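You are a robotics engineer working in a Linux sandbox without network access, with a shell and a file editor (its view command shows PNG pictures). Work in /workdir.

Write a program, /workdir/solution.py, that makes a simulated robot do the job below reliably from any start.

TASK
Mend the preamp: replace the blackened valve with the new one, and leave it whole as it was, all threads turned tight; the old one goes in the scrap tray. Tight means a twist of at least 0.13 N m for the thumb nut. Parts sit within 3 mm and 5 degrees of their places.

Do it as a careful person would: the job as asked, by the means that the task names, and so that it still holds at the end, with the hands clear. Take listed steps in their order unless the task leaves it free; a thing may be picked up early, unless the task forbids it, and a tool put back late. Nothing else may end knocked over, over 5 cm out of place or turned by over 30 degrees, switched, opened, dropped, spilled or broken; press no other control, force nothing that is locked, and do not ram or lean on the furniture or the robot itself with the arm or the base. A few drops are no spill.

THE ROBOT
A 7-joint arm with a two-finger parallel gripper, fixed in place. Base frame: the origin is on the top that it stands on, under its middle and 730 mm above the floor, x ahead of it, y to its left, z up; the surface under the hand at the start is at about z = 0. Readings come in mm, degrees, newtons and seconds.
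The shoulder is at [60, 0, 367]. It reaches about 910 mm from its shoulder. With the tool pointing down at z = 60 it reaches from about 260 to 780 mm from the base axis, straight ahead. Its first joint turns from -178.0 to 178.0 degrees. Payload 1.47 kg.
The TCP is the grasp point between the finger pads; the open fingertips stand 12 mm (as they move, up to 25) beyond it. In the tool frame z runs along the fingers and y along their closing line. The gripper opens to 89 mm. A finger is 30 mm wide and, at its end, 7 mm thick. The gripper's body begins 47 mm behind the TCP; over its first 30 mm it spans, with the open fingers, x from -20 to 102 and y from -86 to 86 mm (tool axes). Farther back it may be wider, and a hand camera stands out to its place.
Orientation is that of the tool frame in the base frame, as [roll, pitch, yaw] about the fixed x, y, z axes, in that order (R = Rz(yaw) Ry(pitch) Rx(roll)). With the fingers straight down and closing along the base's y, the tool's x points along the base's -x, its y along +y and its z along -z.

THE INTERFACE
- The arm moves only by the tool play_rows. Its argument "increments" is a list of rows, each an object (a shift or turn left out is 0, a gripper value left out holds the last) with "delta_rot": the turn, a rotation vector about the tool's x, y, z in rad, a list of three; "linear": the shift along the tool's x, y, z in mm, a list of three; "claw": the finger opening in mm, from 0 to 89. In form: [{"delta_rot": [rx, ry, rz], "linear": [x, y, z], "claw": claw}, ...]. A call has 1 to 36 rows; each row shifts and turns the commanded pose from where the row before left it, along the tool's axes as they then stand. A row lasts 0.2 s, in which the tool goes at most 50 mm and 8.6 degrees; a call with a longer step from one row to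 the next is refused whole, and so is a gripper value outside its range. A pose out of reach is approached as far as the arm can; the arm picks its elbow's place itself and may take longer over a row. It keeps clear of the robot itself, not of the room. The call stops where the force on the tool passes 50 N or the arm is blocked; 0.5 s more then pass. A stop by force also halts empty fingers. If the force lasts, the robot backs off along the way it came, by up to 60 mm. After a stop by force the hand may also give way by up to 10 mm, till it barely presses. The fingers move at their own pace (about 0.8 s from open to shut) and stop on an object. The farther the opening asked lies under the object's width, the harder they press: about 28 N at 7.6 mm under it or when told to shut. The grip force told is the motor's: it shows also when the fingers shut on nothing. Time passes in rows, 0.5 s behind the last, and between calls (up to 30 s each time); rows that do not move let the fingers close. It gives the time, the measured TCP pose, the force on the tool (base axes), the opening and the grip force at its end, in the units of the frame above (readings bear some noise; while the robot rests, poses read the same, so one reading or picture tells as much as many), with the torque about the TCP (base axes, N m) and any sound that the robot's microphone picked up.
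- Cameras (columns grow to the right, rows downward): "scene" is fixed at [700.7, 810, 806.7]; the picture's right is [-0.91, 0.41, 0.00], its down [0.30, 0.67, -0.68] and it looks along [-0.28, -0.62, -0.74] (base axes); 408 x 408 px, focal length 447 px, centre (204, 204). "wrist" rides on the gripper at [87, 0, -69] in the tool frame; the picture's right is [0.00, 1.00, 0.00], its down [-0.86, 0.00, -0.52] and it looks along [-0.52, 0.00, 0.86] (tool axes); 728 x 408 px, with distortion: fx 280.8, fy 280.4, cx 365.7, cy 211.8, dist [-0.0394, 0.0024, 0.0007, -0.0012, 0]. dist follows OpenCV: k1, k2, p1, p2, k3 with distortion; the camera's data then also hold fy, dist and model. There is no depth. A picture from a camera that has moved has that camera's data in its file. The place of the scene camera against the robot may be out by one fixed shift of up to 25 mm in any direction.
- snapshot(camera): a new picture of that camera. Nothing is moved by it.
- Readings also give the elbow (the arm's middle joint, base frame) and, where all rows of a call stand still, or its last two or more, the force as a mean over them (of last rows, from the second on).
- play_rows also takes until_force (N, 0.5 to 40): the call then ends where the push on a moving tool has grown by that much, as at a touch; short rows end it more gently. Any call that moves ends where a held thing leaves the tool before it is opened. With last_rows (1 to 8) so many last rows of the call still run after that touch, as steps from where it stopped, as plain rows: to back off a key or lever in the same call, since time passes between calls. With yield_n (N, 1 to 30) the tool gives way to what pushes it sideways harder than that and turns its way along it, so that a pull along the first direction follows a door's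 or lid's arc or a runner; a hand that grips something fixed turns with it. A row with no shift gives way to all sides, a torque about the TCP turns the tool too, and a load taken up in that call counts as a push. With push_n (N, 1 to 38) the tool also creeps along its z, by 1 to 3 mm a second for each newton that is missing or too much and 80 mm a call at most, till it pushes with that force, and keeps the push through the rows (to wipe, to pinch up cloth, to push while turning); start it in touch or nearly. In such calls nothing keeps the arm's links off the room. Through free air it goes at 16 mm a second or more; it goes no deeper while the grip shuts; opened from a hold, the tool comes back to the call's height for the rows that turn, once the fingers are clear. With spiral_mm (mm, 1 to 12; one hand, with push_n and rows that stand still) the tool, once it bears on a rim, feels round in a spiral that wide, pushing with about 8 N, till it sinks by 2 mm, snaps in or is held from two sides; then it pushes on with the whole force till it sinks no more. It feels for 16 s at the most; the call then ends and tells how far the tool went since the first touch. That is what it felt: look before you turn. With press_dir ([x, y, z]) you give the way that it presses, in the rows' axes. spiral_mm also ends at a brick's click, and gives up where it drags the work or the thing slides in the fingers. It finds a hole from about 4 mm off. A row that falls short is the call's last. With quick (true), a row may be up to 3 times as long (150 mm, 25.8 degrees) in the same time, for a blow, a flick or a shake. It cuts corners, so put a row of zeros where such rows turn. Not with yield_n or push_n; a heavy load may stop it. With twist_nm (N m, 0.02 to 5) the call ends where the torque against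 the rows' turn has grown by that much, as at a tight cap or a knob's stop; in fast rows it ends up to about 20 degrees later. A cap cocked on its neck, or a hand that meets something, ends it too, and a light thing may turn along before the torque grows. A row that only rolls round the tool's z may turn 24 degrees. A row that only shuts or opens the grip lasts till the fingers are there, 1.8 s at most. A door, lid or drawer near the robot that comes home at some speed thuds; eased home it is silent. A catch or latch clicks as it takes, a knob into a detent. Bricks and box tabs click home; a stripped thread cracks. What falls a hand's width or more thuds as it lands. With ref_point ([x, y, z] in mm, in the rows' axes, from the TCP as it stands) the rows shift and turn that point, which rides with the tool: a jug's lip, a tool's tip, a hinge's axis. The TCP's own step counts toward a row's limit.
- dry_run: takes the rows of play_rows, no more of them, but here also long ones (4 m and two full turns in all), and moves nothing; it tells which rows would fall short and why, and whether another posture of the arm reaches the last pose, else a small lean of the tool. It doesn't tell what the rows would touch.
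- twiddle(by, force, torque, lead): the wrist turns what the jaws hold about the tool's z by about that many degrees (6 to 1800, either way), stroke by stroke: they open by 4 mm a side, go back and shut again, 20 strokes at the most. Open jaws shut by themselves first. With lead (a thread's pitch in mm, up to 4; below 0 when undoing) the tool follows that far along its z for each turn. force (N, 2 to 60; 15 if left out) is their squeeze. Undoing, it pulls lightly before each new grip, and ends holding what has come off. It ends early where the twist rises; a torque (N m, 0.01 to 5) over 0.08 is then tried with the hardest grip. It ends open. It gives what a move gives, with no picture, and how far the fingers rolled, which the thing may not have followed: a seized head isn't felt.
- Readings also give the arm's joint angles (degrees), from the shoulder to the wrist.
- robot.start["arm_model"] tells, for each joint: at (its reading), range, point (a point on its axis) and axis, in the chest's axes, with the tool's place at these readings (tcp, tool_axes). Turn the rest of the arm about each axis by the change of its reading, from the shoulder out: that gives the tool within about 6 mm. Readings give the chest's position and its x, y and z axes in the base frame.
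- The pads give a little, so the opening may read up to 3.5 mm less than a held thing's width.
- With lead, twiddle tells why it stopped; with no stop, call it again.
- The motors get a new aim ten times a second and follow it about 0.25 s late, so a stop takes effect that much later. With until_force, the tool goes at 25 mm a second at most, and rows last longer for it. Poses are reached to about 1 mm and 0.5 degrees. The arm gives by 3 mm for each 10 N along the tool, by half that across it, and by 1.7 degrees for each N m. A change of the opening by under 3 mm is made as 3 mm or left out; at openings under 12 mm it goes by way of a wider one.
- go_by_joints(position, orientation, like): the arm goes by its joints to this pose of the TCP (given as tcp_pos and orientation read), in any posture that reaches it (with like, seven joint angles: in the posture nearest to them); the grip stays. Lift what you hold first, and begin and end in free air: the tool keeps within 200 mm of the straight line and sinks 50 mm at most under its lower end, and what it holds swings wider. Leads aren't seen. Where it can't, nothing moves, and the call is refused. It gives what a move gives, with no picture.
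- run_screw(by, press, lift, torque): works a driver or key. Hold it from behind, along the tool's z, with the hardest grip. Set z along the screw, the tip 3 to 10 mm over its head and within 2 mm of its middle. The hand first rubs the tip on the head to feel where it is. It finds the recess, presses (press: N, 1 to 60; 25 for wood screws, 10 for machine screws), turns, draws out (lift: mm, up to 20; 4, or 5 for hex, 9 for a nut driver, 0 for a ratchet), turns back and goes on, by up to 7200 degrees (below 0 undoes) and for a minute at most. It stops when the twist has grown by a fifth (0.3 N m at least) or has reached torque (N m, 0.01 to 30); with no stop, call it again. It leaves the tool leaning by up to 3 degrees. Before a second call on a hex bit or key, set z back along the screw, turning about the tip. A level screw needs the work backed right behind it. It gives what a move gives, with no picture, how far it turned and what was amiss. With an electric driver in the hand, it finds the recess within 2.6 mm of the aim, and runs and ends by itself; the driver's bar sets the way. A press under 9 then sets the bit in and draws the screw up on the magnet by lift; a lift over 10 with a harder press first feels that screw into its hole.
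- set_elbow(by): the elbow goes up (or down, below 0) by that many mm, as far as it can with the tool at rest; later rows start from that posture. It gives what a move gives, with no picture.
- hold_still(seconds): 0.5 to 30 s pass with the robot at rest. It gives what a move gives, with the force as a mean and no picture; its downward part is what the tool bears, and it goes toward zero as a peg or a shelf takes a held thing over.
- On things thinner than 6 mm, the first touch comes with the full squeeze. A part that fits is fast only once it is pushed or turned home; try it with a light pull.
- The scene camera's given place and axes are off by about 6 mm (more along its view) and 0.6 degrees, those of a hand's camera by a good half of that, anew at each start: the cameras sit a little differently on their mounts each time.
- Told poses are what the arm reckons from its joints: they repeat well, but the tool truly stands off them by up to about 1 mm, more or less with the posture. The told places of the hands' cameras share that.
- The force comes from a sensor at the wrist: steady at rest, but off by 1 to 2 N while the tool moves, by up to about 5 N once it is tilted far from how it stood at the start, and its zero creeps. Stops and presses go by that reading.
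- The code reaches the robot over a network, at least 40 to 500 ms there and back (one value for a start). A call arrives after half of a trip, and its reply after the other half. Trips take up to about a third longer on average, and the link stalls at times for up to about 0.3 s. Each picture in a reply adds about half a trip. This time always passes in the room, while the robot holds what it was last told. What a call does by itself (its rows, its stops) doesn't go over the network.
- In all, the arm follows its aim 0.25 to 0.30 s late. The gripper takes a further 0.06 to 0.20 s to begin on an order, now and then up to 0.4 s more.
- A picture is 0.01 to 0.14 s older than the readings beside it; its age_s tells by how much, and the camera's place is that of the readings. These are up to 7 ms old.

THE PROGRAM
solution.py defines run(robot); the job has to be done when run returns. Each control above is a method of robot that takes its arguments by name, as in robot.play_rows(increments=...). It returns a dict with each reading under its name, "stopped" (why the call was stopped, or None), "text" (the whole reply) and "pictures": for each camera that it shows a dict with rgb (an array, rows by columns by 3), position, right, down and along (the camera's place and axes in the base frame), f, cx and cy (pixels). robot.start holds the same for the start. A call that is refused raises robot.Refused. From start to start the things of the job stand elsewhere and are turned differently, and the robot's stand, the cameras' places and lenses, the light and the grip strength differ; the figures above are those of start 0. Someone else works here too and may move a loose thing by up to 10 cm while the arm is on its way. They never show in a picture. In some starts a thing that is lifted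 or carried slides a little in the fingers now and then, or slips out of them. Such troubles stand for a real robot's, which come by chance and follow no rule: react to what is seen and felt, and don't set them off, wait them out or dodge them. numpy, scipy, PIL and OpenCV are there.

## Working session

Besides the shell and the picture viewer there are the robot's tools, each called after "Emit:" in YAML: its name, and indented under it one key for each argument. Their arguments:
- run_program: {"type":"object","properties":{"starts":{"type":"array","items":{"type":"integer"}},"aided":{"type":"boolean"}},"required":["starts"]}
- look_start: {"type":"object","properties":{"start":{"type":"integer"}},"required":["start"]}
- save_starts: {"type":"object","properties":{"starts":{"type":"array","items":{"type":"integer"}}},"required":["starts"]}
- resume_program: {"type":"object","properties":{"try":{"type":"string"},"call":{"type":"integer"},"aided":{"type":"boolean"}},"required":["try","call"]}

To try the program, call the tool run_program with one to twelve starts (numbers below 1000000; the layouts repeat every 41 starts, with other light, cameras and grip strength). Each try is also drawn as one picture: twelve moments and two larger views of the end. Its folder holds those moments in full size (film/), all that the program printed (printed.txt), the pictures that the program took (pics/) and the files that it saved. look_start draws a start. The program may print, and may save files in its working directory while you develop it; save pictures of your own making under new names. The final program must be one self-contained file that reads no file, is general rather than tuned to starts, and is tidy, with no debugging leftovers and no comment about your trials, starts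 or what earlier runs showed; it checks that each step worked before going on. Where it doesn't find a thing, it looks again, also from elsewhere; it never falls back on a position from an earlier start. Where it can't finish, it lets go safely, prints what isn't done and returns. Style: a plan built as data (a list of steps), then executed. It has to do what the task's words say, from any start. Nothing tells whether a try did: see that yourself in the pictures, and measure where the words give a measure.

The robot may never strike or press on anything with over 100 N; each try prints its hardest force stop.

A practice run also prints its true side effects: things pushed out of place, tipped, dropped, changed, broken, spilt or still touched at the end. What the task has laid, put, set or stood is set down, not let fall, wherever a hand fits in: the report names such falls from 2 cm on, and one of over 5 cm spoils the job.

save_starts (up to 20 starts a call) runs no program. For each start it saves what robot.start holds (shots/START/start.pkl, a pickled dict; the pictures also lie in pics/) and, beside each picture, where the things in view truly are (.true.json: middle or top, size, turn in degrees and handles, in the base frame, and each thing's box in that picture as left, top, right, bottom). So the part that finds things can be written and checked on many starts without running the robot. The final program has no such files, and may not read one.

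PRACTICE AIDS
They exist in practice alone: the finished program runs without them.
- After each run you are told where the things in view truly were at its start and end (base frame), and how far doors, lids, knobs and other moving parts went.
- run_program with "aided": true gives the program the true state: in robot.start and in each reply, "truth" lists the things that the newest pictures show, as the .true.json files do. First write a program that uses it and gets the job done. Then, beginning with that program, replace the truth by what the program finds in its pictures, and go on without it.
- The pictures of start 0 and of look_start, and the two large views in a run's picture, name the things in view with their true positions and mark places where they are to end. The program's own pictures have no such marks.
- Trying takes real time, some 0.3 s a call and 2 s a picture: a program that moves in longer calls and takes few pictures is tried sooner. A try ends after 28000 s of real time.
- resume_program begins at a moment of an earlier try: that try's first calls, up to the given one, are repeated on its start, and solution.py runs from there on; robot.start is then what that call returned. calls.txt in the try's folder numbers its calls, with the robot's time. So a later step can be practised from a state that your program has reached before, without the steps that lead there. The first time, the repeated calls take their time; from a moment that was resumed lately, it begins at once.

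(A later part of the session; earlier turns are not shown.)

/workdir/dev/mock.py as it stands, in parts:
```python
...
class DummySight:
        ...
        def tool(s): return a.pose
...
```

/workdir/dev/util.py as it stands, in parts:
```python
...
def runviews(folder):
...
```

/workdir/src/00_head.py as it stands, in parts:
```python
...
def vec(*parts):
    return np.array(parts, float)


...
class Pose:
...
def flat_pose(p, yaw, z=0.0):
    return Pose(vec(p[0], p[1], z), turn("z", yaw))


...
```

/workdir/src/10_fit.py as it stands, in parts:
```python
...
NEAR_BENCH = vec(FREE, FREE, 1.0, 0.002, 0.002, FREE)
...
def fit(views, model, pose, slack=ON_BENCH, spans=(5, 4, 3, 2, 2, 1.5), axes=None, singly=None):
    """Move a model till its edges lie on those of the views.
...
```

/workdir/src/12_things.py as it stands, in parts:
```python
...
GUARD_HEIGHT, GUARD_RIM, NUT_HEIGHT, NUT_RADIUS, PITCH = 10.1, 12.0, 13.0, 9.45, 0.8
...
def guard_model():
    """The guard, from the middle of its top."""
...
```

```bash
cd /workdir && cat src/00_head.py src/20_arm.py; cat dev/util.py dev/trace.py dev/t4.py
```

```text
"""Mend the valve preamp: nuts off, guard off, valves swapped, guard on, nuts tight.

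Things are found in the hand camera's pictures by fitting the edges of simple
models to them; the same fit calibrates the camera on its mount.  The job is a
list of steps (see make_plan), each of which checks its own result.
Lengths are in mm, angles in degrees unless they are rotation vectors.
"""
from contextlib import suppress
from dataclasses import dataclass, field
from functools import cached_property
from itertools import product

import cv2
import numpy as np
from scipy import ndimage
from scipy.spatial.transform import Rotation


class Failed(Exception):
    """A step did not work, and may be tried again."""


# ------------------------------------------------------------------ geometry

UP = np.array([0.0, 0.0, 1.0])


def vec(*parts):
    return np.array(parts, float)


def unit(v):
    return v / np.maximum(np.linalg.norm(v, axis=-1, keepdims=True), 1e-9)


def turn(axis, degrees):
    return Rotation.from_euler(axis, degrees, degrees=True).as_matrix()


def turn_by(rotvec):
    return Rotation.from_rotvec(rotvec).as_matrix()


def turn_between(a, b):
    """The rotation vector, in a's axes, that takes the frame a to the frame b."""
    return Rotation.from_matrix(a.T @ b).as_rotvec()


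def heading(degrees):
    return vec(np.cos(np.radians(degrees)), np.sin(np.radians(degrees)), 0)


def azimuth(v):
    return float(np.degrees(np.arctan2(v[1], v[0])))


def wrap(degrees):
    return (degrees + 180) % 360 - 180


def frame(z, x):
    """The frame with this z axis whose x axis lies nearest to x."""
    z = unit(z)
    x = unit(x - z * (x @ z))
    return np.column_stack([x, np.cross(z, x), z])


def downward(degrees, lean=0.0):
    """Fingers down with the camera toward an azimuth, then leant so that they point that way."""
    return frame(-UP, heading(degrees)) @ turn("y", lean)


@dataclass
class Pose:
    p: np.ndarray
    R: np.ndarray = field(default_factory=lambda: np.eye(3))

    def __matmul__(self, other):
        return Pose(self.p + self.R @ other.p, self.R @ other.R)

    def __call__(self, points):
        return np.asarray(points, float) @ self.R.T + self.p

    def inv(self):
        return Pose(-self.R.T @ self.p, self.R.T)

    def local(self, points):
        return (np.asarray(points, float) - self.p) @ self.R

    def shifted(self, by):
        return Pose(self.p + by, self.R)

    def raised(self, by):
        return self.shifted(UP * by)

    def backed(self, by):
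        return self.shifted(-self.R[:, 2] * by)

    def nudged(self, step):
        """Moved by a shift and a rotation vector in its own axes."""
        return self @ Pose(step[:3], turn_by(step[3:]))

    def way_to(self, other):
        """The step that nudges it to another pose."""
        return np.r_[self.local(other.p), turn_between(self.R, other.R)]

    @property
    def yaw(self):
        return azimuth(self.R[:, 0])

    @property
    def tilt(self):
        return float(np.degrees(np.arccos(np.clip(self.R[2, 2], -1, 1))))


def flat_pose(p, yaw, z=0.0):
    return Pose(vec(p[0], p[1], z), turn("z", yaw))


def grid(xs, ys, z):
    x, y = np.meshgrid(xs, ys, indexing="ij")
    return np.column_stack([x.ravel(), y.ravel(), np.full(x.size, float(z))])


def circle(radius, z, count):
    return np.array([heading(angle) * radius + UP * z for angle in np.arange(count) * 360 / count])


def border(half_x, half_y, z):
    """Points round an oblong."""
    along = vec(-0.75, -0.25, 0.25, 0.75)
    return np.vstack([grid(half_x * along, (-half_y, half_y), z), grid((-half_x, half_x), half_y * along, z)])


# ----------------------------------------------------------------------- arm

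class Chain:
    """The arm's kinematics, for many poses at once, with the elbow kept upright."""

    DRIVEN = [0, 1, 3, 4, 5, 6]
    LEVER, WRIST, EASY_REACH = 300.0, 240.0, 700.0

    def __init__(self, start):
        model = start["arm_model"]
        chest = Pose(vec(*start["chest position"]), np.array(start["chest axes"]).T)
        self.at = np.array(model["at"])
        self.low, self.high = np.array(model["range"]).T
        self.points, self.axes = chest(model["point"]), unit(np.array(model["axis"]) @ chest.R.T)
        self.tool = chest @ Pose(vec(*model["tcp"]), np.array(model["tool_axes"]).T)
        self.shoulder, self.foot = self.points[1], self.points[1] * (1, 1, 0)

    def forward(self, joints):
        """The tool's places, its axes and the Jacobians at these joint angles."""
        R, shift = np.tile(np.eye(3), (len(joints), 1, 1)), np.zeros((len(joints), 3))
        axes, points = [], []
        for axis, point, angle in zip(self.axes, self.points, np.radians(joints - self.at).T):
            axes.append(R @ axis)
            points.append(R @ point + shift)
            swing = turn_by(axes[-1] * angle[:, None])
            R, shift = swing @ R, np.einsum("nij,nj->ni", swing, shift - points[-1]) + points[-1]
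        p = R @ self.tool.p + shift
        columns = [np.hstack([np.cross(a, p - b), a * self.LEVER]) for a, b in zip(axes, points)]
        return p, R @ self.tool.R, np.stack(columns, -1)

    def descend(self, p, R, joints):
        """Damped Newton steps from these joint angles toward the poses."""
        joints = np.array(joints, float)
        for _ in range(30):
            at, axes, jacobian = self.forward(joints)
            twist = Rotation.from_matrix(R @ axes.transpose(0, 2, 1)).as_rotvec()
            miss = np.hstack([p - at, twist * self.LEVER])
            J = jacobian[:, :, self.DRIVEN]
            step = np.linalg.solve(J.transpose(0, 2, 1) @ J + 20 * np.eye(6),
                                   np.einsum("nij,ni->nj", J, miss)[..., None])[..., 0]
            joints[:, self.DRIVEN] += np.degrees(step / np.maximum(np.abs(step).max(1, keepdims=True) / 0.4, 1))
        joints[:, [4, 6]] = wrap(joints[:, [4, 6]])
        room = np.minimum(joints - self.low, self.high - joints).min(1)
        agility = np.linalg.svd(J, compute_uv=False)[:, -1]
        ease = np.min([room / 25, agility / 60, (joints[:, 1] + 60) / 30], 0).clip(0, 1)
        return joints, np.where(np.linalg.norm(miss, axis=1) < 0.5, ease, 0)

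    def solve(self, poses):
        """Joint angles for each pose and their ease, from 0 (out of reach) to 1."""
        p, R = np.array([pose.p for pose in poses]), np.array([pose.R for pose in poses])
        wrist = p - self.WRIST * R[:, :, 2] - self.shoulder
        seed = np.tile(vec(0, 10, 0, 100, 0, 60, 0), (len(poses), 1))
        seed[:, 0] = np.degrees(np.arctan2(wrist[:, 1], wrist[:, 0]))
        spare = self.forward(seed)[1].transpose(0, 2, 1) @ R
        seed[:, 6] = np.degrees(np.arctan2(spare[:, 1, 0] - spare[:, 0, 1], spare[:, 0, 0] + spare[:, 1, 1]))
        return self.descend(p, R, seed)

    def overhead(self, pose, height):
        """The pose raised to a height, and drawn in as far as that needs."""
        pose = pose.raised(max(height - pose.p[2], 0))
        wrist = pose.backed(self.WRIST).p - self.shoulder
        excess = np.hypot(*wrist[:2]) - np.sqrt(max(self.EASY_REACH ** 2 - wrist[2] ** 2, 0))
        return pose.shifted(-heading(azimuth(wrist)) * max(excess, 0))

    def radius(self, p):
        return np.linalg.norm((p - self.shoulder)[..., :2], axis=-1)

    def bearing(self, p):
        return azimuth(p - self.shoulder)


class Arm:
    """The robot's controls, with a record of the pose that it was last told to take."""

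    GIVE = vec(0.2, 0.2, 0.45)  # mm for each newton, with the tool upright

    def __init__(self, robot):
        self.robot, self.chain = robot, Chain(robot.start)
        self.note(robot.start)
        self.aim = self.pose
        self.mount = np.zeros(6)
        self.camera = self.pose.inv() @ View(robot.start["pictures"]["wrist"]).told

    def call(self, control, **arguments):
        try:
            self.note(control(**arguments))
        except self.robot.Refused as refusal:
            raise Failed(f"the robot refused: {refusal}") from None

    def note(self, reply):
        self.pose = Pose(vec(*reply["tcp_pos"]),
                         Rotation.from_euler("xyz", reply["orientation"], degrees=True).as_matrix())
        self.joints, self.force, self.moment = (vec(*reply[key]) for key in ("joint angles", "wrist_force", "moment"))
        self.gap, self.text, self.stopped = reply["finger_gap"], reply["text"], reply["stopped"]
        self.lost = "left the" in (self.stopped or "")

    def play(self, poses, claw=None, **options):
        """Play a row for each pose, carrying over what rounding leaves; tell whether nothing stopped the arm."""
        rows, here = [], self.aim
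        for pose in poses:
            shift, twist = here.local(pose.p).round(1), turn_between(here.R, pose.R).round(3)
            rows.append({"linear": shift.tolist(), "delta_rot": twist.tolist()})
            here = here.nudged(np.r_[shift, twist])
        if claw is not None:
            rows[0]["claw"] = float(claw)
        for first in range(0, len(rows), 36):
            self.call(self.robot.play_rows, increments=rows[first:first + 36], **options)
            if self.stopped:
                self.aim = self.pose
                return False
        self.aim = here
        return True

    def move(self, *goals, step=40.0, rest=0, **options):
        """Go in straight lines through some poses, and rest for some rows; tell whether nothing stopped the arm."""
        poses = []
        for start, goal in zip((self.aim, *goals), goals):
            way = start.way_to(goal)
            count = int(max(np.linalg.norm(way[:3]) / step, np.linalg.norm(way[3:]) / np.radians(8))) + 1
            poses += [start.nudged(way * (i + 1) / count) for i in range(count)]
        return self.play(poses + poses[-1:] * rest, **options)

    def go(self, *goals, **options):
        """A move through free air."""
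        if not self.move(*goals, **options):
            raise Failed(f"the arm was stopped on its way: {self.stopped}")

    def touch(self, goal, force=3.0, step=2.0):
        """Go gently toward a pose; tell whether something was met on the way."""
        start, way = self.aim, unit(goal.p - self.aim.p)
        if self.move(goal, step=step, until_force=force):
            return False
        self.aim = Pose(start.p + way * ((self.pose.p - start.p) @ way), goal.R)
        return True

    def settle(self, goal):
        """Go to a pose in free air, and take out most of what the readings still show of a miss."""
        self.go(goal, step=10)
        for _ in range(2):
            miss = goal.p - self.pose.p
            if np.linalg.norm(miss * (1, 1, 0.5)) < 0.7:
                break
            self.aim = self.aim.shifted(-0.6 * miss)
            self.go(goal)

    def roll(self, degrees, advance=0.0, **options):
        """Roll about the tool's axis while advancing along it."""
        count = int(abs(degrees) / 23.5) + 1
        way = vec(0, 0, advance, 0, 0, np.radians(degrees))
        return self.play([self.aim.nudged(way * (i + 1) / count) for i in range(count)], **options)

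    def grip(self, opening):
        self.play([self.aim], claw=opening)

    def press(self, force, **options):
        """Push down for a second or more, then let up; return whether something snapped home, and the torque felt."""
        self.play([self.aim] * 5, push_n=force, **options)
        heard, torque = self.text, self.moment[2]
        for _ in range(4):
            if np.linalg.norm(self.force) > 3.5:
                self.go(self.aim.shifted(self.GIVE * self.force))
                heard += self.text
        self.aim = self.pose
        return "snap" in heard, torque

    def twiddle(self, degrees, torque):
        """Turn a nut on by up to some degrees; tell whether the twist rose to the torque."""
        self.call(self.robot.twiddle, by=degrees, torque=torque, lead=PITCH, force=30)
        self.aim = self.pose
        return "rose to the torque" in self.text

    def swing(self, goal, joints):
        """Go to a pose by the joints, in stages if the way bends much, and by rows if that is refused."""
        places, axes, _ = self.chain.forward(np.linspace(self.joints, joints, 13))
        way = list(map(Pose, places, axes))
        if np.linalg.norm(places[6] - places[::12].mean(0)) > 140 or places[6, 2] < places[::12, 2].min() - 25:
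            self.swing(way[6], (self.joints + joints) / 2)
            return self.swing(goal, joints)
        try:
            self.call(self.robot.go_by_joints, position=goal.p.tolist(), like=joints.tolist(),
                      orientation=Rotation.from_matrix(goal.R).as_euler("xyz", degrees=True).tolist())
            self.aim = self.pose if self.stopped else goal
        except Failed:
            self.move(*way[1:-1], goal)
        if self.stopped or np.linalg.norm(self.pose.p - goal.p) > 10:
            raise Failed(f"the arm didn't get there: {self.stopped}")

    def look(self):
        """A view from the hand camera, placed by the tool's readings, with which its own data don't quite agree."""
        self.call(self.robot.hold_still, seconds=0.5)
        view = View(self.robot.snapshot(camera="wrist")["pictures"]["wrist"], self.mount)
        view.tool, view.told = self.pose, self.pose @ self.camera
        view.blinds.append((hand_model(self.gap), view.tool))
        return view


import glob,json,pickle,sys,os,numpy as np,cv2
from PIL import Image
def source(): return ''.join(open(f).read() for f in sorted(glob.glob('/workdir/src/*.py')))
exec(compile(source(),'/workdir/solution.py','exec'),globals())
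CAMT=Pose(vec(87.6,0.0,-69.4),np.column_stack([vec(0,1,0),vec(-0.857,0,-0.515),vec(-0.515,0,0.857)]))
def load(png,mount,gap=89,camt=None):
    pic=json.load(open(png.replace('.png','.json'))); pic['rgb']=np.array(Image.open(png).convert('RGB'))
    v=View(pic,mount)
    if 'wrist' in png: v.tool=v.told@(camt or CAMT).inv(); v.blinds=[(hand_model(gap),v.tool)]
    return v
def overlay(v,items,sc=3,crop=None,others=()):
    im=cv2.resize(np.clip(v.rgb*1.25,0,255).astype(np.uint8),None,fx=sc,fy=sc,interpolation=cv2.INTER_CUBIC)
    al=[]
    for m,pose in items:
        eye=pose.local(v.camera.p); P,T=m.edges(eye); W=pose(P)
        k=v.shows(W,owner=m)&~m.hides(eye,P)
        for o,w in others: k&=~o.hides(w.local(v.camera.p),w.local(W),1.0)
        uv=(v.project(W[k])+0.5)*sc-0.5; al.append(uv)
        for u in uv: cv2.circle(im,(int(round(u[0]*16)),int(round(u[1]*16))),16,(0,255,255),-1,cv2.LINE_AA,4)
    if crop=='auto':
        al=np.vstack(al)
        if len(al):
            lo=np.maximum(al.min(0)-30,0).astype(int); hi=(al.max(0)+30).astype(int); im=im[lo[1]:hi[1],lo[0]:hi[0]]
    elif crop: im=im[crop[1]*sc:crop[3]*sc,crop[0]*sc:crop[2]*sc]
    return im
def tile(ims,cols,out='/workdir/dev/t.png',size=None):
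    if size: ims=[cv2.resize(i,None,fx=min(size[0]/i.shape[1],size[1]/i.shape[0]),fy=min(size[0]/i.shape[1],size[1]/i.shape[0]),interpolation=cv2.INTER_AREA) for i in ims]
    w=max(i.shape[1] for i in ims);h=max(i.shape[0] for i in ims); rows=-(-len(ims)//cols)
    O=np.zeros((h*rows,w*cols,3),np.uint8)
    for k,i in enumerate(ims): O[k//cols*h:k//cols*h+i.shape[0],k%cols*w:k%cols*w+i.shape[1]]=i
    Image.fromarray(O).save(out)
np.set_printoptions(precision=2,suppress=True,linewidth=170)
def collected(folder):
    log,truth,cp,cR,az=pickle.load(open(folder+'/log.pkl','rb')); files=sorted(glob.glob(folder+'/pics/*wrist.png'))[1:]
    cam=Pose(cp,cR); mount=np.zeros(6); out={}
    for (tag,pic,gap,*_),f in zip(log,files):
        pic=dict(pic,rgb=np.array(Image.open(f).convert('RGB'))); v=View(pic,mount); v.tool=v.told@cam.inv(); v.blinds=[(hand_model(gap),v.tool)]; v.gap=gap
        out.setdefault(tag,[]).append(v)
    T={}
    for t in truth: T[t['name'] if not(t['name']=='valve' and t['centre'][2]<30) else 'spare']=flat_pose(t['centre'],t['yaw'])
    T['preamp']=flat_pose(T['valve guard'].p,T['valve guard'].yaw)
    return out,T,mount
def dimfit(build,D0,groups,free,spans=(6,5,4,3,2,2,1.5,1.5),prior=2):
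    "groups: list of [views, pose, slack6]"
    D=dict(D0); n=len(free); x=np.r_[[D[k] for k in free],np.zeros(6*len(groups))]; x0=x.copy()
    sl=np.r_[np.full(n,prior),np.concatenate([g[2] for g in groups])]
    def setx(x):
        D.update(zip(free,x[:n])); return build(type('D',(),D)),[g[1].nudged(x[n+6*i:n+6*i+6]) for i,g in enumerate(groups)]
    for span in spans:
        m,ps=setx(x); obs=[]
        for gi,g in enumerate(groups):
            for v in g[0]:
                A=ps[gi]; eye=A.local(v.camera.p); P,T=m.edges(eye); k=np.where(v.shows(A(P),span+2)&~m.hides(eye,P))[0]
                uv=v.project(A(P[k])); t=unit(v.project(A(P[k]+.01*T[k]))-uv); nn=t[:,::-1]*(1,-1); off,st=find_edges(v,uv,nn,span)
                obs.append((gi,v,k,uv+nn*off[:,None],nn,np.sqrt(np.clip((st-.15)/.6,0,1))))
        def res(x):
            m,ps=setx(x); r=[]
            for gi,v,k,q,nn,w in obs:
                A=ps[gi]; P,T=m.edges(A.local(v.camera.p)); r.append(w*((v.project(A(P[np.minimum(k,len(P)-1)]))-q)*nn).sum(1)/(0.3*span))
            return np.concatenate(r+[(x-x0)/sl])
        r=res(x); J=np.stack([(res(x+1e-6*e)-r)/1e-6 for e in np.eye(len(x))],1); N=len(r)-len(x); d=np.zeros(len(x))
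        for it in range(5):
            w=1/(1+(r+J@d)**2); w[N:]=1; d=-np.linalg.solve(J.T@(J*w[:,None]),J.T@(w*r))
        x=x+d
    print('res',np.median(np.abs(res(x)[:N]))*.3*span,{k:round(float(D[k]),2) for k in free})
    return setx(x)
def runviews(folder):
    R=pickle.load(open(folder+'/views.pkl','rb')); files=sorted(glob.glob(folder+'/pics/*wrist.png')); files=files[len(files)-len(R):]; out={}
    models={'guard':guard_model(),'nut':nut_model(),'valve':valve_model(46,12)}
    for r,f in zip(R,files):
        pic=json.load(open(f.replace('.png','.json'))); pic['rgb']=np.array(Image.open(f).convert('RGB'))
        v=View(pic,r['mount']); v.told=Pose(*r['told']); v.tool=Pose(*r['tool']); v.blinds=[(hand_model(r['gap']),v.tool)]; v.r=r; v.file=f
        v.parts={k:(p[1] and Pose(*p[1])) for k,p in r['parts'].items()}; v.held=None
        if r['held']:
            v.held=models[r['held'].split()[-1]]; v.grasp=Pose(*r['grasp']); v.blinds.append((v.held,v.tool@v.grasp))
        out[r['n']]=v
    return out
def rebuild(folder,n=None):
    "a Job as it stood at look n, with the ground of the last survey before it"
    V=runviews('/workdir/runs/'+folder); ns=sorted(V); n=max(k for k in ns if n is None or k<=n); v=V[n]
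    st=pickle.load(open('/workdir/shots/0/start.pkl','rb'))
    class R: start=st
    J=Job(R()); b=J.bench; S=[k for k in ns if V[k].tool.p[2]>320 and k<=n]; S=[k for k in S if k>S[-1]-12]
    b.old.home=b.new.home=Pose(vec(30,0,36))
    def setparts(v):
        b.parts=[p for p in b.parts if p.name in v.r['parts']]
        for p in b.parts:
            fitted,pose=v.r['parts'][p.name]; p.fitted=fitted; p.pose=pose and Pose(*pose)
        b.set_fitted(b.guard,b.guard.fitted)
        for p in b.parts:
            if p.pose: p.posture=p.postures[0] if 'valve' not in p.name else STANDING if p.pose.tilt<30 else LYING
        b.held=next((p for p in b.parts if p.name==v.r['held']),None); b.grasp=v.held and v.grasp
    nxt=[k for k in ns if k>S[-1]]; setparts(V[nxt[0]] if nxt else v)
    b.wood=wood_hues([V[k] for k in S]); b.ground=Ground(Sight([V[k] for k in S],b.wood),b.things()); setparts(v)
    J.arm.aim=J.arm.pose=v.tool; J.arm.gap=v.r['gap']; J.views=[V[k] for k in S]; J.V=V
    return J
def mapimage(J,marks=()):
    g=J.bench.ground; S=Sight(J.views,J.bench.wood)
    col=np.zeros((len(g.cells),3)); w=np.zeros(len(g.cells))
    for v in J.views:
        k=v.shows(g.cells)&(w==0); col[k]=v.colours(g.cells[k]); w[k]=1
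    a=np.clip(g.mapped(col.T).transpose(1,2,0)*1.3,0,255); b=a*0.5
    b[...,0]+=np.clip(g.heights*1.5,0,127); b[...,2]+=(g.room>6)*120
    b[g.mapped(np.min([m.distance(p.local(g.cells+UP*5)) for m,p in J.bench.things()],0))<3]=255,255,0
    for m in marks: b[g.index(m)]=0,255,0
    for r in (310,670,780): b[g.index(circle(r,0,200)+J.chain.foot)]=255,255,255
    f=lambda x: cv2.resize(np.ascontiguousarray(x[220+20:220+190,220-60:220+150][::-1,::-1]).astype(np.uint8),None,fx=2.5,fy=2.5,interpolation=cv2.INTER_NEAREST)
    return [f(a),f(b)]


# ---- development trace
import pickle as _pk, time as _tm, traceback as _tb
_LOG=open('trace.txt','w'); _TRUTH=[]; _VIEWS=[]
def L(*a):
    _LOG.write(' '.join(np.array2string(x,precision=2,suppress_small=True) if isinstance(x,np.ndarray) else f'{x:.2f}' if isinstance(x,float) else str(x) for x in a)+'\n'); _LOG.flush()
class _Robot:
    def __init__(s,r): s.r=r; s.start=r.start; s.Refused=r.Refused; s.n=0
    def __getattr__(s,name):
        f=getattr(s.r,name)
        def g(**k):
            s.n+=1
            try: o=f(**k)
            except s.Refused as e:
                L(f'#{s.n} REFUSED',e,{a:np.round(b).tolist() for a,b in k.items() if a!='increments'},'from',s.q); raise
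            s.q=o.get('joint angles')
            if o.get('truth'): _TRUTH[:]=o['truth']
            if name=='snapshot': L(f'#{s.n} look'); return o
            if name=='hold_still': return o
            x=o['text'].split('chest axes')[-1].split('\n')[1:]
            opts={a:b for a,b in k.items() if a not in('increments','position','orientation','like','camera')}
            import sys; fr=sys._getframe(1); st=[]
            while fr and len(st)<12:
                if fr.f_code.co_name not in('play','go','move','call','carry_out','run','g','w','<module>','_run0'): st.append(fr.f_code.co_name)
                if fr.f_code.co_name=='carry_out': break
                fr=fr.f_back
            L(f'#{s.n}',o['t'],'<'.join(st[:3]),opts or '',o['tcp_pos'],'az',round(wrap(o['orientation'][2]),1),'q7',round(o['joint angles'][6]),'F',o['wrist_force'],'Mz',o['moment'][2],*(['tilt',np.degrees(Rotation.from_euler('xyz',o['orientation'],degrees=True).as_matrix()[:2,2]),'M',o['moment'][:2]] if 'push_home' in st else []),'gap',o['finger_gap'],'STOP '+o['stopped'][:110] if o['stopped'] else '',' | '.join(l[:160] for l in x if l and not l.startswith(('mean','picture','stopped'))))
            if o.get('truth'): _TRUTH[:]=o['truth']
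            return o
        return g
def _wrap(cls,name,after):
    f=getattr(cls,name)
    def w(s,*a,**k):
        r=f(s,*a,**k); after(s,r,*a); return r
    setattr(cls,name,w)
def _truth(part):
    p=part.pose((0,0,25)) if 'valve' in part.name else part.pose((0,18,0)) if part.name=='preamp' else part.pose.p
    c=[t for t in _TRUTH if part.name.split()[-1] in t['name'].split()[-1:]]
    if not c: return ''
    t=min(c,key=lambda t:np.linalg.norm(np.array(t.get('centre',t.get('top')))[:2]-p[:2]))
    return f"err {np.round(p[:2]-t.get('centre',t.get('top'))[:2],1)} true z {t.get('centre',t.get('top'))[2]} yaw {t['yaw']} tilt {t.get('tilt')}"
def _seen(s,r,part,*a): L('   seen',part.name,r,*((part.pose.p,part.pose.yaw,_truth(part)) if r else ()))
_wrap(Bench,'spot',_seen); _wrap(Bench,'confirm',_seen)
_wrap(Handler,'check_grasp',lambda s,r,v,*a:L('   grasp',s.bench.grasp.p,np.degrees(Rotation.from_matrix(s.bench.grasp.R).as_euler('xyz')),'vs home',*([s.bench.home(s.bench.held).local((v.tool@s.bench.grasp).p)] if a else [])))
_wrap(Handler,'hold',lambda s,r,*a:L('   hold',s.bench.grasp.p,np.degrees(Rotation.from_matrix(s.bench.grasp.R).as_euler('xyz'))))
def _keep(s,v):
    b=s.bench; _VIEWS.append(dict(n=s.arm.robot.n,told=(v.told.p,v.told.R),mount=v.mount.copy(),tool=(v.tool.p,v.tool.R),gap=s.arm.gap,wood=b.wood,truth=list(_TRUTH),held=b.held and b.held.name,grasp=b.held and (b.grasp.p,b.grasp.R),
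        parts={p.name:(p.fitted,p.pose and (p.pose.p,p.pose.R)) for p in b.parts}))
_wrap(Handler,'look',_keep)
_fit0=fit; _best0=best_fit; _quiet=[0]
def _say(tag,model,pose,r): L('  ',tag,len(model.points),'match',float(r[1]),'moved',r[0].p-pose.p,np.degrees(turn_between(pose.R,r[0].R)))
def fit(views,model,pose,*a,**k):
    r=_fit0(views,model,pose,*a,**k)
    if _quiet[0]: _quiet[0]+=1
    else: _say('fit',model,pose,r)
    return r
def best_fit(views,model,gs,*a,**k):
    _quiet[0]=1; r=_best0(views,model,gs,*a,**k); _say(f'best({_quiet[0]-1})',model,gs[0],r); _quiet[0]=0; return r
_search0=Sight.search
def _search(s,*a,**k):
    r=_search0(s,*a,**k); L('   search',[(round(x[0],2),np.round(x[1].p[:2]).astype(int).tolist()) for x in r]); return r
Sight.search=_search
_sound0=soundness
def soundness(v,p):
    r=_sound0(v,p); L('   sound',r); return r
_stripe0=stripe_angle
def stripe_angle(v,p):
    r=_stripe0(v,p); L('   stripe',r,None if r is None else wrap(r+p.yaw),[(t['yaw']) for t in _TRUTH if t['name']=='valve']); return r
_carry0=carry_out
def carry_out(job,name,*a):
    L('==',name,round(_tm.process_time())); return _carry0(job,name,*a)
_F0=Failed.__init__
def _F(s,m): _F0(s,m); L('   FAILED',m)
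Failed.__init__=_F
_run0=run
def run(robot):
    try: _run0(_Robot(robot))
    finally: _pk.dump(_VIEWS,open('views.pkl','wb'))
_wrap(Job,'height_over_home',lambda s,r,*a:L('   height',float(r)))
from util import *
J=rebuild('045_start108'); b=J.bench; part=b.nuts[0]; part.posture=NUT_ON_EDGE
print(part.pose.p,part.place.yaw,part.pose.R[:,2])
skews = [end + skew for end in (0, 180) for skew in range(-30, 31, 15)]
for lean in (62,50,40,30):
    grips=low_grips(part,(0,),skews,(lean,),(0,)); poses=[part.place@g for _,g in grips]
    print(lean,J.chain.solve(poses)[1],J.clearance(poses,part.opening,but=[part]),J.rate(poses,part.opening,but=[part]),np.array([part.pose.inv()(p(vec(0,0,15))) for p in poses[2:3]]),sep='\n   ')
ims=mapimage(J,[part.pose.p]); tile(ims,2)
```

```bash
cd /workdir && cat runs/045_start107/printed.txt | head -20; grep -n "== put the guard back" runs/045_start107/trace.txt; awk '/== put the guard back/{f=1} f' runs/045_start107/trace.txt | cut -c1-200 | head -50; sed -n '/^def best_fit/,/^$/p' src/10_fit.py; sed -n '/^def fit(/,/^def best_fit/p' src/10_fit.py; grep -n "^ON_BENCH\|^NEAR_BENCH\|^ROLLED\|^NEAR_HOME\|^OFF_BENCH\|^ROUND_ON\|^IN_JAWS\|^AT_HOME" src/10_fit.py
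```

```text
Trying to put the guard back: the place for the guard isn't free.
Trying to put the guard back: the place for the guard isn't free.
Trying to put the guard back: the place for the guard isn't free.
Trying to put the guard back: the place for the guard isn't free.
Trying to put the guard back: the place for the guard isn't free.
Not done: put the guard back; screw on the left thumb nut; screw on the right thumb nut; slide the preamp back; look the work over.
368:== put the guard back 14
== put the guard back 14
#299 485.70 travel<approach<pick_up  [394.7, 416.8, 179.6] az 83.20 q7 -31 F [0.7, 0.0, 0.5] Mz 0.00 gap 43.10  
#300 487.70 swing<travel<approach  [503.9, 251.5, 180.4] az 60.40 q7 -31 F [0.3, -0.4, 0.3] Mz -0.01 gap 43.10  
#301 489.50 grip<travel<approach  [504.0, 251.3, 180.3] az 60.40 q7 -31 F [0.5, -0.4, 0.4] Mz 0.00 gap 60.50  
#302 494.50 touch<touch<travel {'until_force': 10} [503.9, 251.4, 70.9] az 60.40 q7 -30 F [0.1, -0.3, 0.4] Mz 0.00 gap 60.50  
#304 look
   best(1) 214 match 0.25 moved [ 1.88 -1.4  -0.16] [ 0. -0.  0.]
   search [(0.86, [461, 268]), (0.76, [458, 248]), (0.75, [495, 316]), (0.7, [514, 354]), (0.68, [484, 283])]
   best(45) 214 match 0.52 moved [ 2.05 -4.87  0.42] [-0.    0.03  5.89]
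   best(45) 214 match 0.58 moved [-6.15 -3.52  0.49] [ 0.03  0.   -2.09]
   best(37) 214 match 0.89 moved [0.98 4.39 0.56] [ 0.05 -0.    3.09]
   seen guard True [495.85 320.66  10.66] -119.91 
#305 499.10 travel<approach<pick_up  [503.0, 251.0, 180.2] az 60.40 q7 -30 F [-0.1, -0.5, 0.2] Mz 0.01 gap 60.50  
#306 501.90 swing<travel<approach  [468.6, 273.3, 180.0] az -120.00 q7 68 F [0.2, -0.4, 0.8] Mz 0.02 gap 60.50  
#307 507.10 touch<touch<travel {'until_force': 10} [469.1, 273.2, 67.6] az -119.80 q7 34 F [0.2, -0.6, 0.5] Mz 0.03 gap 60.50  
#309 look
   best(1) 214 match 0.80 moved [ 0.81  1.14 -0.01] [ 0.    0.05 -0.16]
   search [(0.8, [477, 283]), (0.77, [495, 314]), (0.75, [488, 395]), (0.71, [452, 245]), (0.64, [364, 431])]
   best(45) 214 match 0.81 moved [ 1.84  8.15 -0.01] [ 0.    0.05 -0.58]
   seen guard True [496.7  321.82  10.09] -120.08 
#310 509.60 come_down<close_on<pick_up  [472.4, 280.5, 57.1] az -119.70 q7 33 F [0.4, -0.2, 0.4] Mz 0.03 gap 60.50  
#311 512.00 touch<touch<come_down {'until_force': 6} [482.0, 297.3, 30.3] az -119.70 q7 32 F [0.4, -0.2, 0.8] Mz 0.03 gap 60.50  
#312 513.80 grip<shut_on<close_on  [482.1, 297.2, 30.3] az -119.70 q7 32 F [0.3, -0.3, 0.7] Mz 0.02 gap 44.00  
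   hold [-11.79  -0.    32.99] [-179.85   35.05    0.26]
#313 514.80 pick_up<seize<fetch  [482.4, 297.4, 39.8] az -119.70 q7 33 F [0.3, -0.3, -0.2] Mz 0.02 gap 44.00  
#314 515.60 pick_up<seize<fetch  [468.6, 274.4, 66.9] az -120.10 q7 35 F [0.3, 0.1, -0.1] Mz -0.01 gap 44.00  
#315 517.80 travel<put_aside<fetch  [468.6, 274.6, 179.9] az -120.00 q7 69 F [0.0, -0.2, -0.7] Mz -0.01 gap 44.00  
#316 519.10 swing<travel<put_aside  [497.0, 224.6, 179.4] az -104.60 q7 64 F [0.3, -0.6, -0.3] Mz 0.02 gap 44.00  
#317 523.90 touch<touch<travel {'until_force': 10} [496.6, 224.2, 75.2] az -104.60 q7 41 F [0.0, -0.6, -0.4] Mz -0.01 gap 44.00  
#319 look
   FAILED the place for the guard isn't free
#320 527.80 touch<touch<get_clear {'until_force': 15} [489.7, 199.2, 111.6] az -104.60 q7 46 F [0.0, -0.2, -0.2] Mz -0.02 gap 44.00  
#321 529.70 survey<recover  [490.6, 199.1, 330.5] az -105.00 q7 90 F [0.3, -0.6, -0.2] Mz 0.02 gap 44.00  
#322 532.60 swing<view_from_above<survey  [350.0, 303.9, 390.2] az 46.50 q7 -1 F [0.9, -0.5, -0.2] Mz 0.05 gap 44.00  
#324 look
#325 535.50 swing<view_from_above<survey  [570.8, 253.4, 390.1] az 26.40 q7 0 F [0.2, -0.2, -0.4] Mz 0.02 gap 44.00  
#327 look
#328 538.30 swing<view_from_above<survey  [477.1, 47.0, 390.4] az 6.30 q7 0 F [0.5, -0.2, -0.1] Mz 0.01 gap 44.00  
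#330 look
#331 541.00 swing<view_from_above<survey  [400.5, 169.7, 389.7] az 26.40 q7 0 F [0.4, -0.3, -0.6] Mz -0.01 gap 44.00  
#333 look
   best(1) 184 match 0.61 moved [0.73 2.22 0.69] [-0.07  0.01  0.15]
   search [(0.56, [484, -469]), (0.55, [536, -562]), (0.54, [490, -495]), (0.53, [544, -454]), (0.52, [504, -429])]
   best(45) 184 match 0.22 moved [-1.61 -5.77 -0.11] [-0.    0.01 -0.77]
   best(45) 184 match 0.19 moved [-1.09 -1.04 -0.06] [-0.    0.   11.13]
   best(45) 184 match 0.23 moved [-2.13 -5.14  0.11] [-0.   -0.01 -4.96]
   best(45) 184 match 0.18 moved [ 9.39 -2.2   0.11] [ 0.01 -0.01 -0.89]
   best(45) 184 match 0.21 moved [ 0.34 -7.11  0.27] [ 0.01 -0.03  7.26]
   seen preamp True [419.07 434.41   0.69] -145.71 
   best(1) 90 match 0.74 moved [-1.57  3.08 -0.  ] [-0.    0.    2.15]
def best_fit(views, model, guesses, slack, axes=None):
    """The fit that matches best from some guesses, of which the likeliest come first."""
    best = guesses[0], 0.0
    for guess in guesses:
        best = max(best, fit(views, model, guess, slack, axes=axes), key=lambda entry: entry[1])
        if best[1] > 0.85:
            break
    return best

def fit(views, model, pose, slack=ON_BENCH, spans=(5, 4, 3, 2, 2, 1.5), axes=None, singly=None):
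    """Move a model till its edges lie on those of the views.

    slack says how far the pose may stray from the guess, along and about some axes (by default its own).
    Given the model's poses as the views show it singly, their shared mount is fitted as well.
    Returns the pose and the share of the model's edge points that found an edge.
    """
    guess, mount, match = pose, views[0].mount, 0.0
    count = 12 if singly else 6
    spread = np.eye(12)
    if axes is not None:
        spread[:3, :3] = spread[3:6, 3:6] = guess.R.T @ axes
    prior = (spread * np.r_[slack, MOUNT_SLACK] ** -2.0 @ spread.T)[:count, :count]
    for span in spans:
        normal, pull = prior, -prior @ np.r_[guess.way_to(pose), mount][:count]
        found = []
        for view, shown in zip(views, singly or [pose] * len(views)):
            offset, weight, rows = edge_rows(view, model, shown, span)
            found.append((np.abs(offset) < 1.0) & (weight > 0.1))
            weight = weight / (1 + (offset / (0.35 * span)) ** 2) / (0.4 * span) ** 2
            if singly:
                offset = offset + rows[:, :6] @ pose.way_to(shown)
            block, wish = rows.T @ (rows * weight[:, None]), rows.T @ (weight * offset)
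            if len(views) > 1:
                # Each view's own pose is a little off, which limits what it can tell.
                lost = block[:, 6:] @ np.linalg.inv(block[6:, 6:] + np.diag(POSE_SLACK ** -2.0))
                block, wish = block - lost @ block[6:], wish - lost @ wish[6:]
            normal, pull = normal + block[:count, :count], pull + wish[:count]
        step = np.linalg.solve(normal, pull)
        pose, singly = pose.nudged(step[:6]), None
        mount[:count - 6] += step[6:]
        found = np.concatenate(found)
        match = found.sum() / max(len(found), 12)
    return pose, match


def best_fit(views, model, guesses, slack, axes=None):
294:ON_BENCH = vec(FREE, FREE, 1e-3, 1e-5, 1e-5, FREE)
295:NEAR_BENCH = vec(FREE, FREE, 1.0, 0.002, 0.002, FREE)
296:ROUND_ON_BENCH = vec(FREE, FREE, 0.3, 1e-5, 1e-5, 1e-5)
297:ROLLED_OVER = vec(0.5, 5, 5, 0.2, 0.01, 1e-4)
298:AT_HOME = vec(0.4, 0.4, 5, 1e-5, 1e-5, 1e-5)
299:NEAR_HOME = vec(4, 4, 5, 0.01, 0.04, 0.04)
300:IN_JAWS = vec(3, 0.7, 2, 0.003, 0.001, 0.008)
301:OFF_BENCH = vec(FREE, FREE, FREE, 0.01, 0.01, FREE)
```

```bash
cd /workdir/dev && cat > t5.py <<'E'
from util import *
import re
for d in sorted(glob.glob('/workdir/runs/045_start*')):
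    if not os.path.isdir(d): continue
    V=runviews(d); n=None
    for l in open(d+'/trace.txt'):
        m=re.match(r'#(\d+) look',l)
        if m: n=int(m[1]); continue
        m=re.match(r'\s+seen guard True \[(.*?)\] (\S+)',l)
        if m and n in V and V[n].tool.p[2]<300:
            p=np.array(m[1].split(),float); pose=flat_pose(p,float(m[2]),GUARD_HEIGHT); v=V[n]
            print(d[-3:],n,round(v.tool.p[2]),[round(fit([v],guard_model(),pose@Pose(vec(x,0,0)),NEAR_BENCH)[1],2) for x in (-44,-22,0,22,44)])
E
python3 t5.py
```

```text
100 331 71 [np.float64(0.74), np.float64(0.81), np.float64(0.96), np.float64(0.76), np.float64(0.71)]
101 307 70 [np.float64(0.78), np.float64(0.83), np.float64(0.96), np.float64(0.76), np.float64(0.75)]
102 289 70 [np.float64(0.87), np.float64(0.85), np.float64(0.98), np.float64(0.8), np.float64(0.74)]
103 361 71 [np.float64(0.82), np.float64(0.85), np.float64(0.98), np.float64(0.79), np.float64(0.72)]
104 347 70 [np.float64(0.8), np.float64(0.79), np.float64(0.97), np.float64(0.77), np.float64(0.71)]
105 324 70 [np.float64(0.77), np.float64(0.81), np.float64(0.97), np.float64(0.77), np.float64(0.7)]
106 317 71 [np.float64(0.85), np.float64(0.86), np.float64(0.99), np.float64(0.8), np.float64(0.72)]
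107 304 71 [np.float64(0.92), np.float64(0.94), np.float64(0.9), np.float64(0.9), np.float64(0.85)]
107 309 68 [np.float64(0.65), np.float64(0.73), np.float64(0.8), np.float64(0.94), np.float64(0.81)]
109 282 71 [np.float64(0.79), np.float64(0.82), np.float64(0.95), np.float64(0.79), np.float64(0.76)]
110 318 71 [np.float64(0.84), np.float64(0.83), np.float64(0.97), np.float64(0.8), np.float64(0.75)]
122 370 71 [np.float64(0.83), np.float64(0.85), np.float64(0.99), np.float64(0.79), np.float64(0.73)]
```

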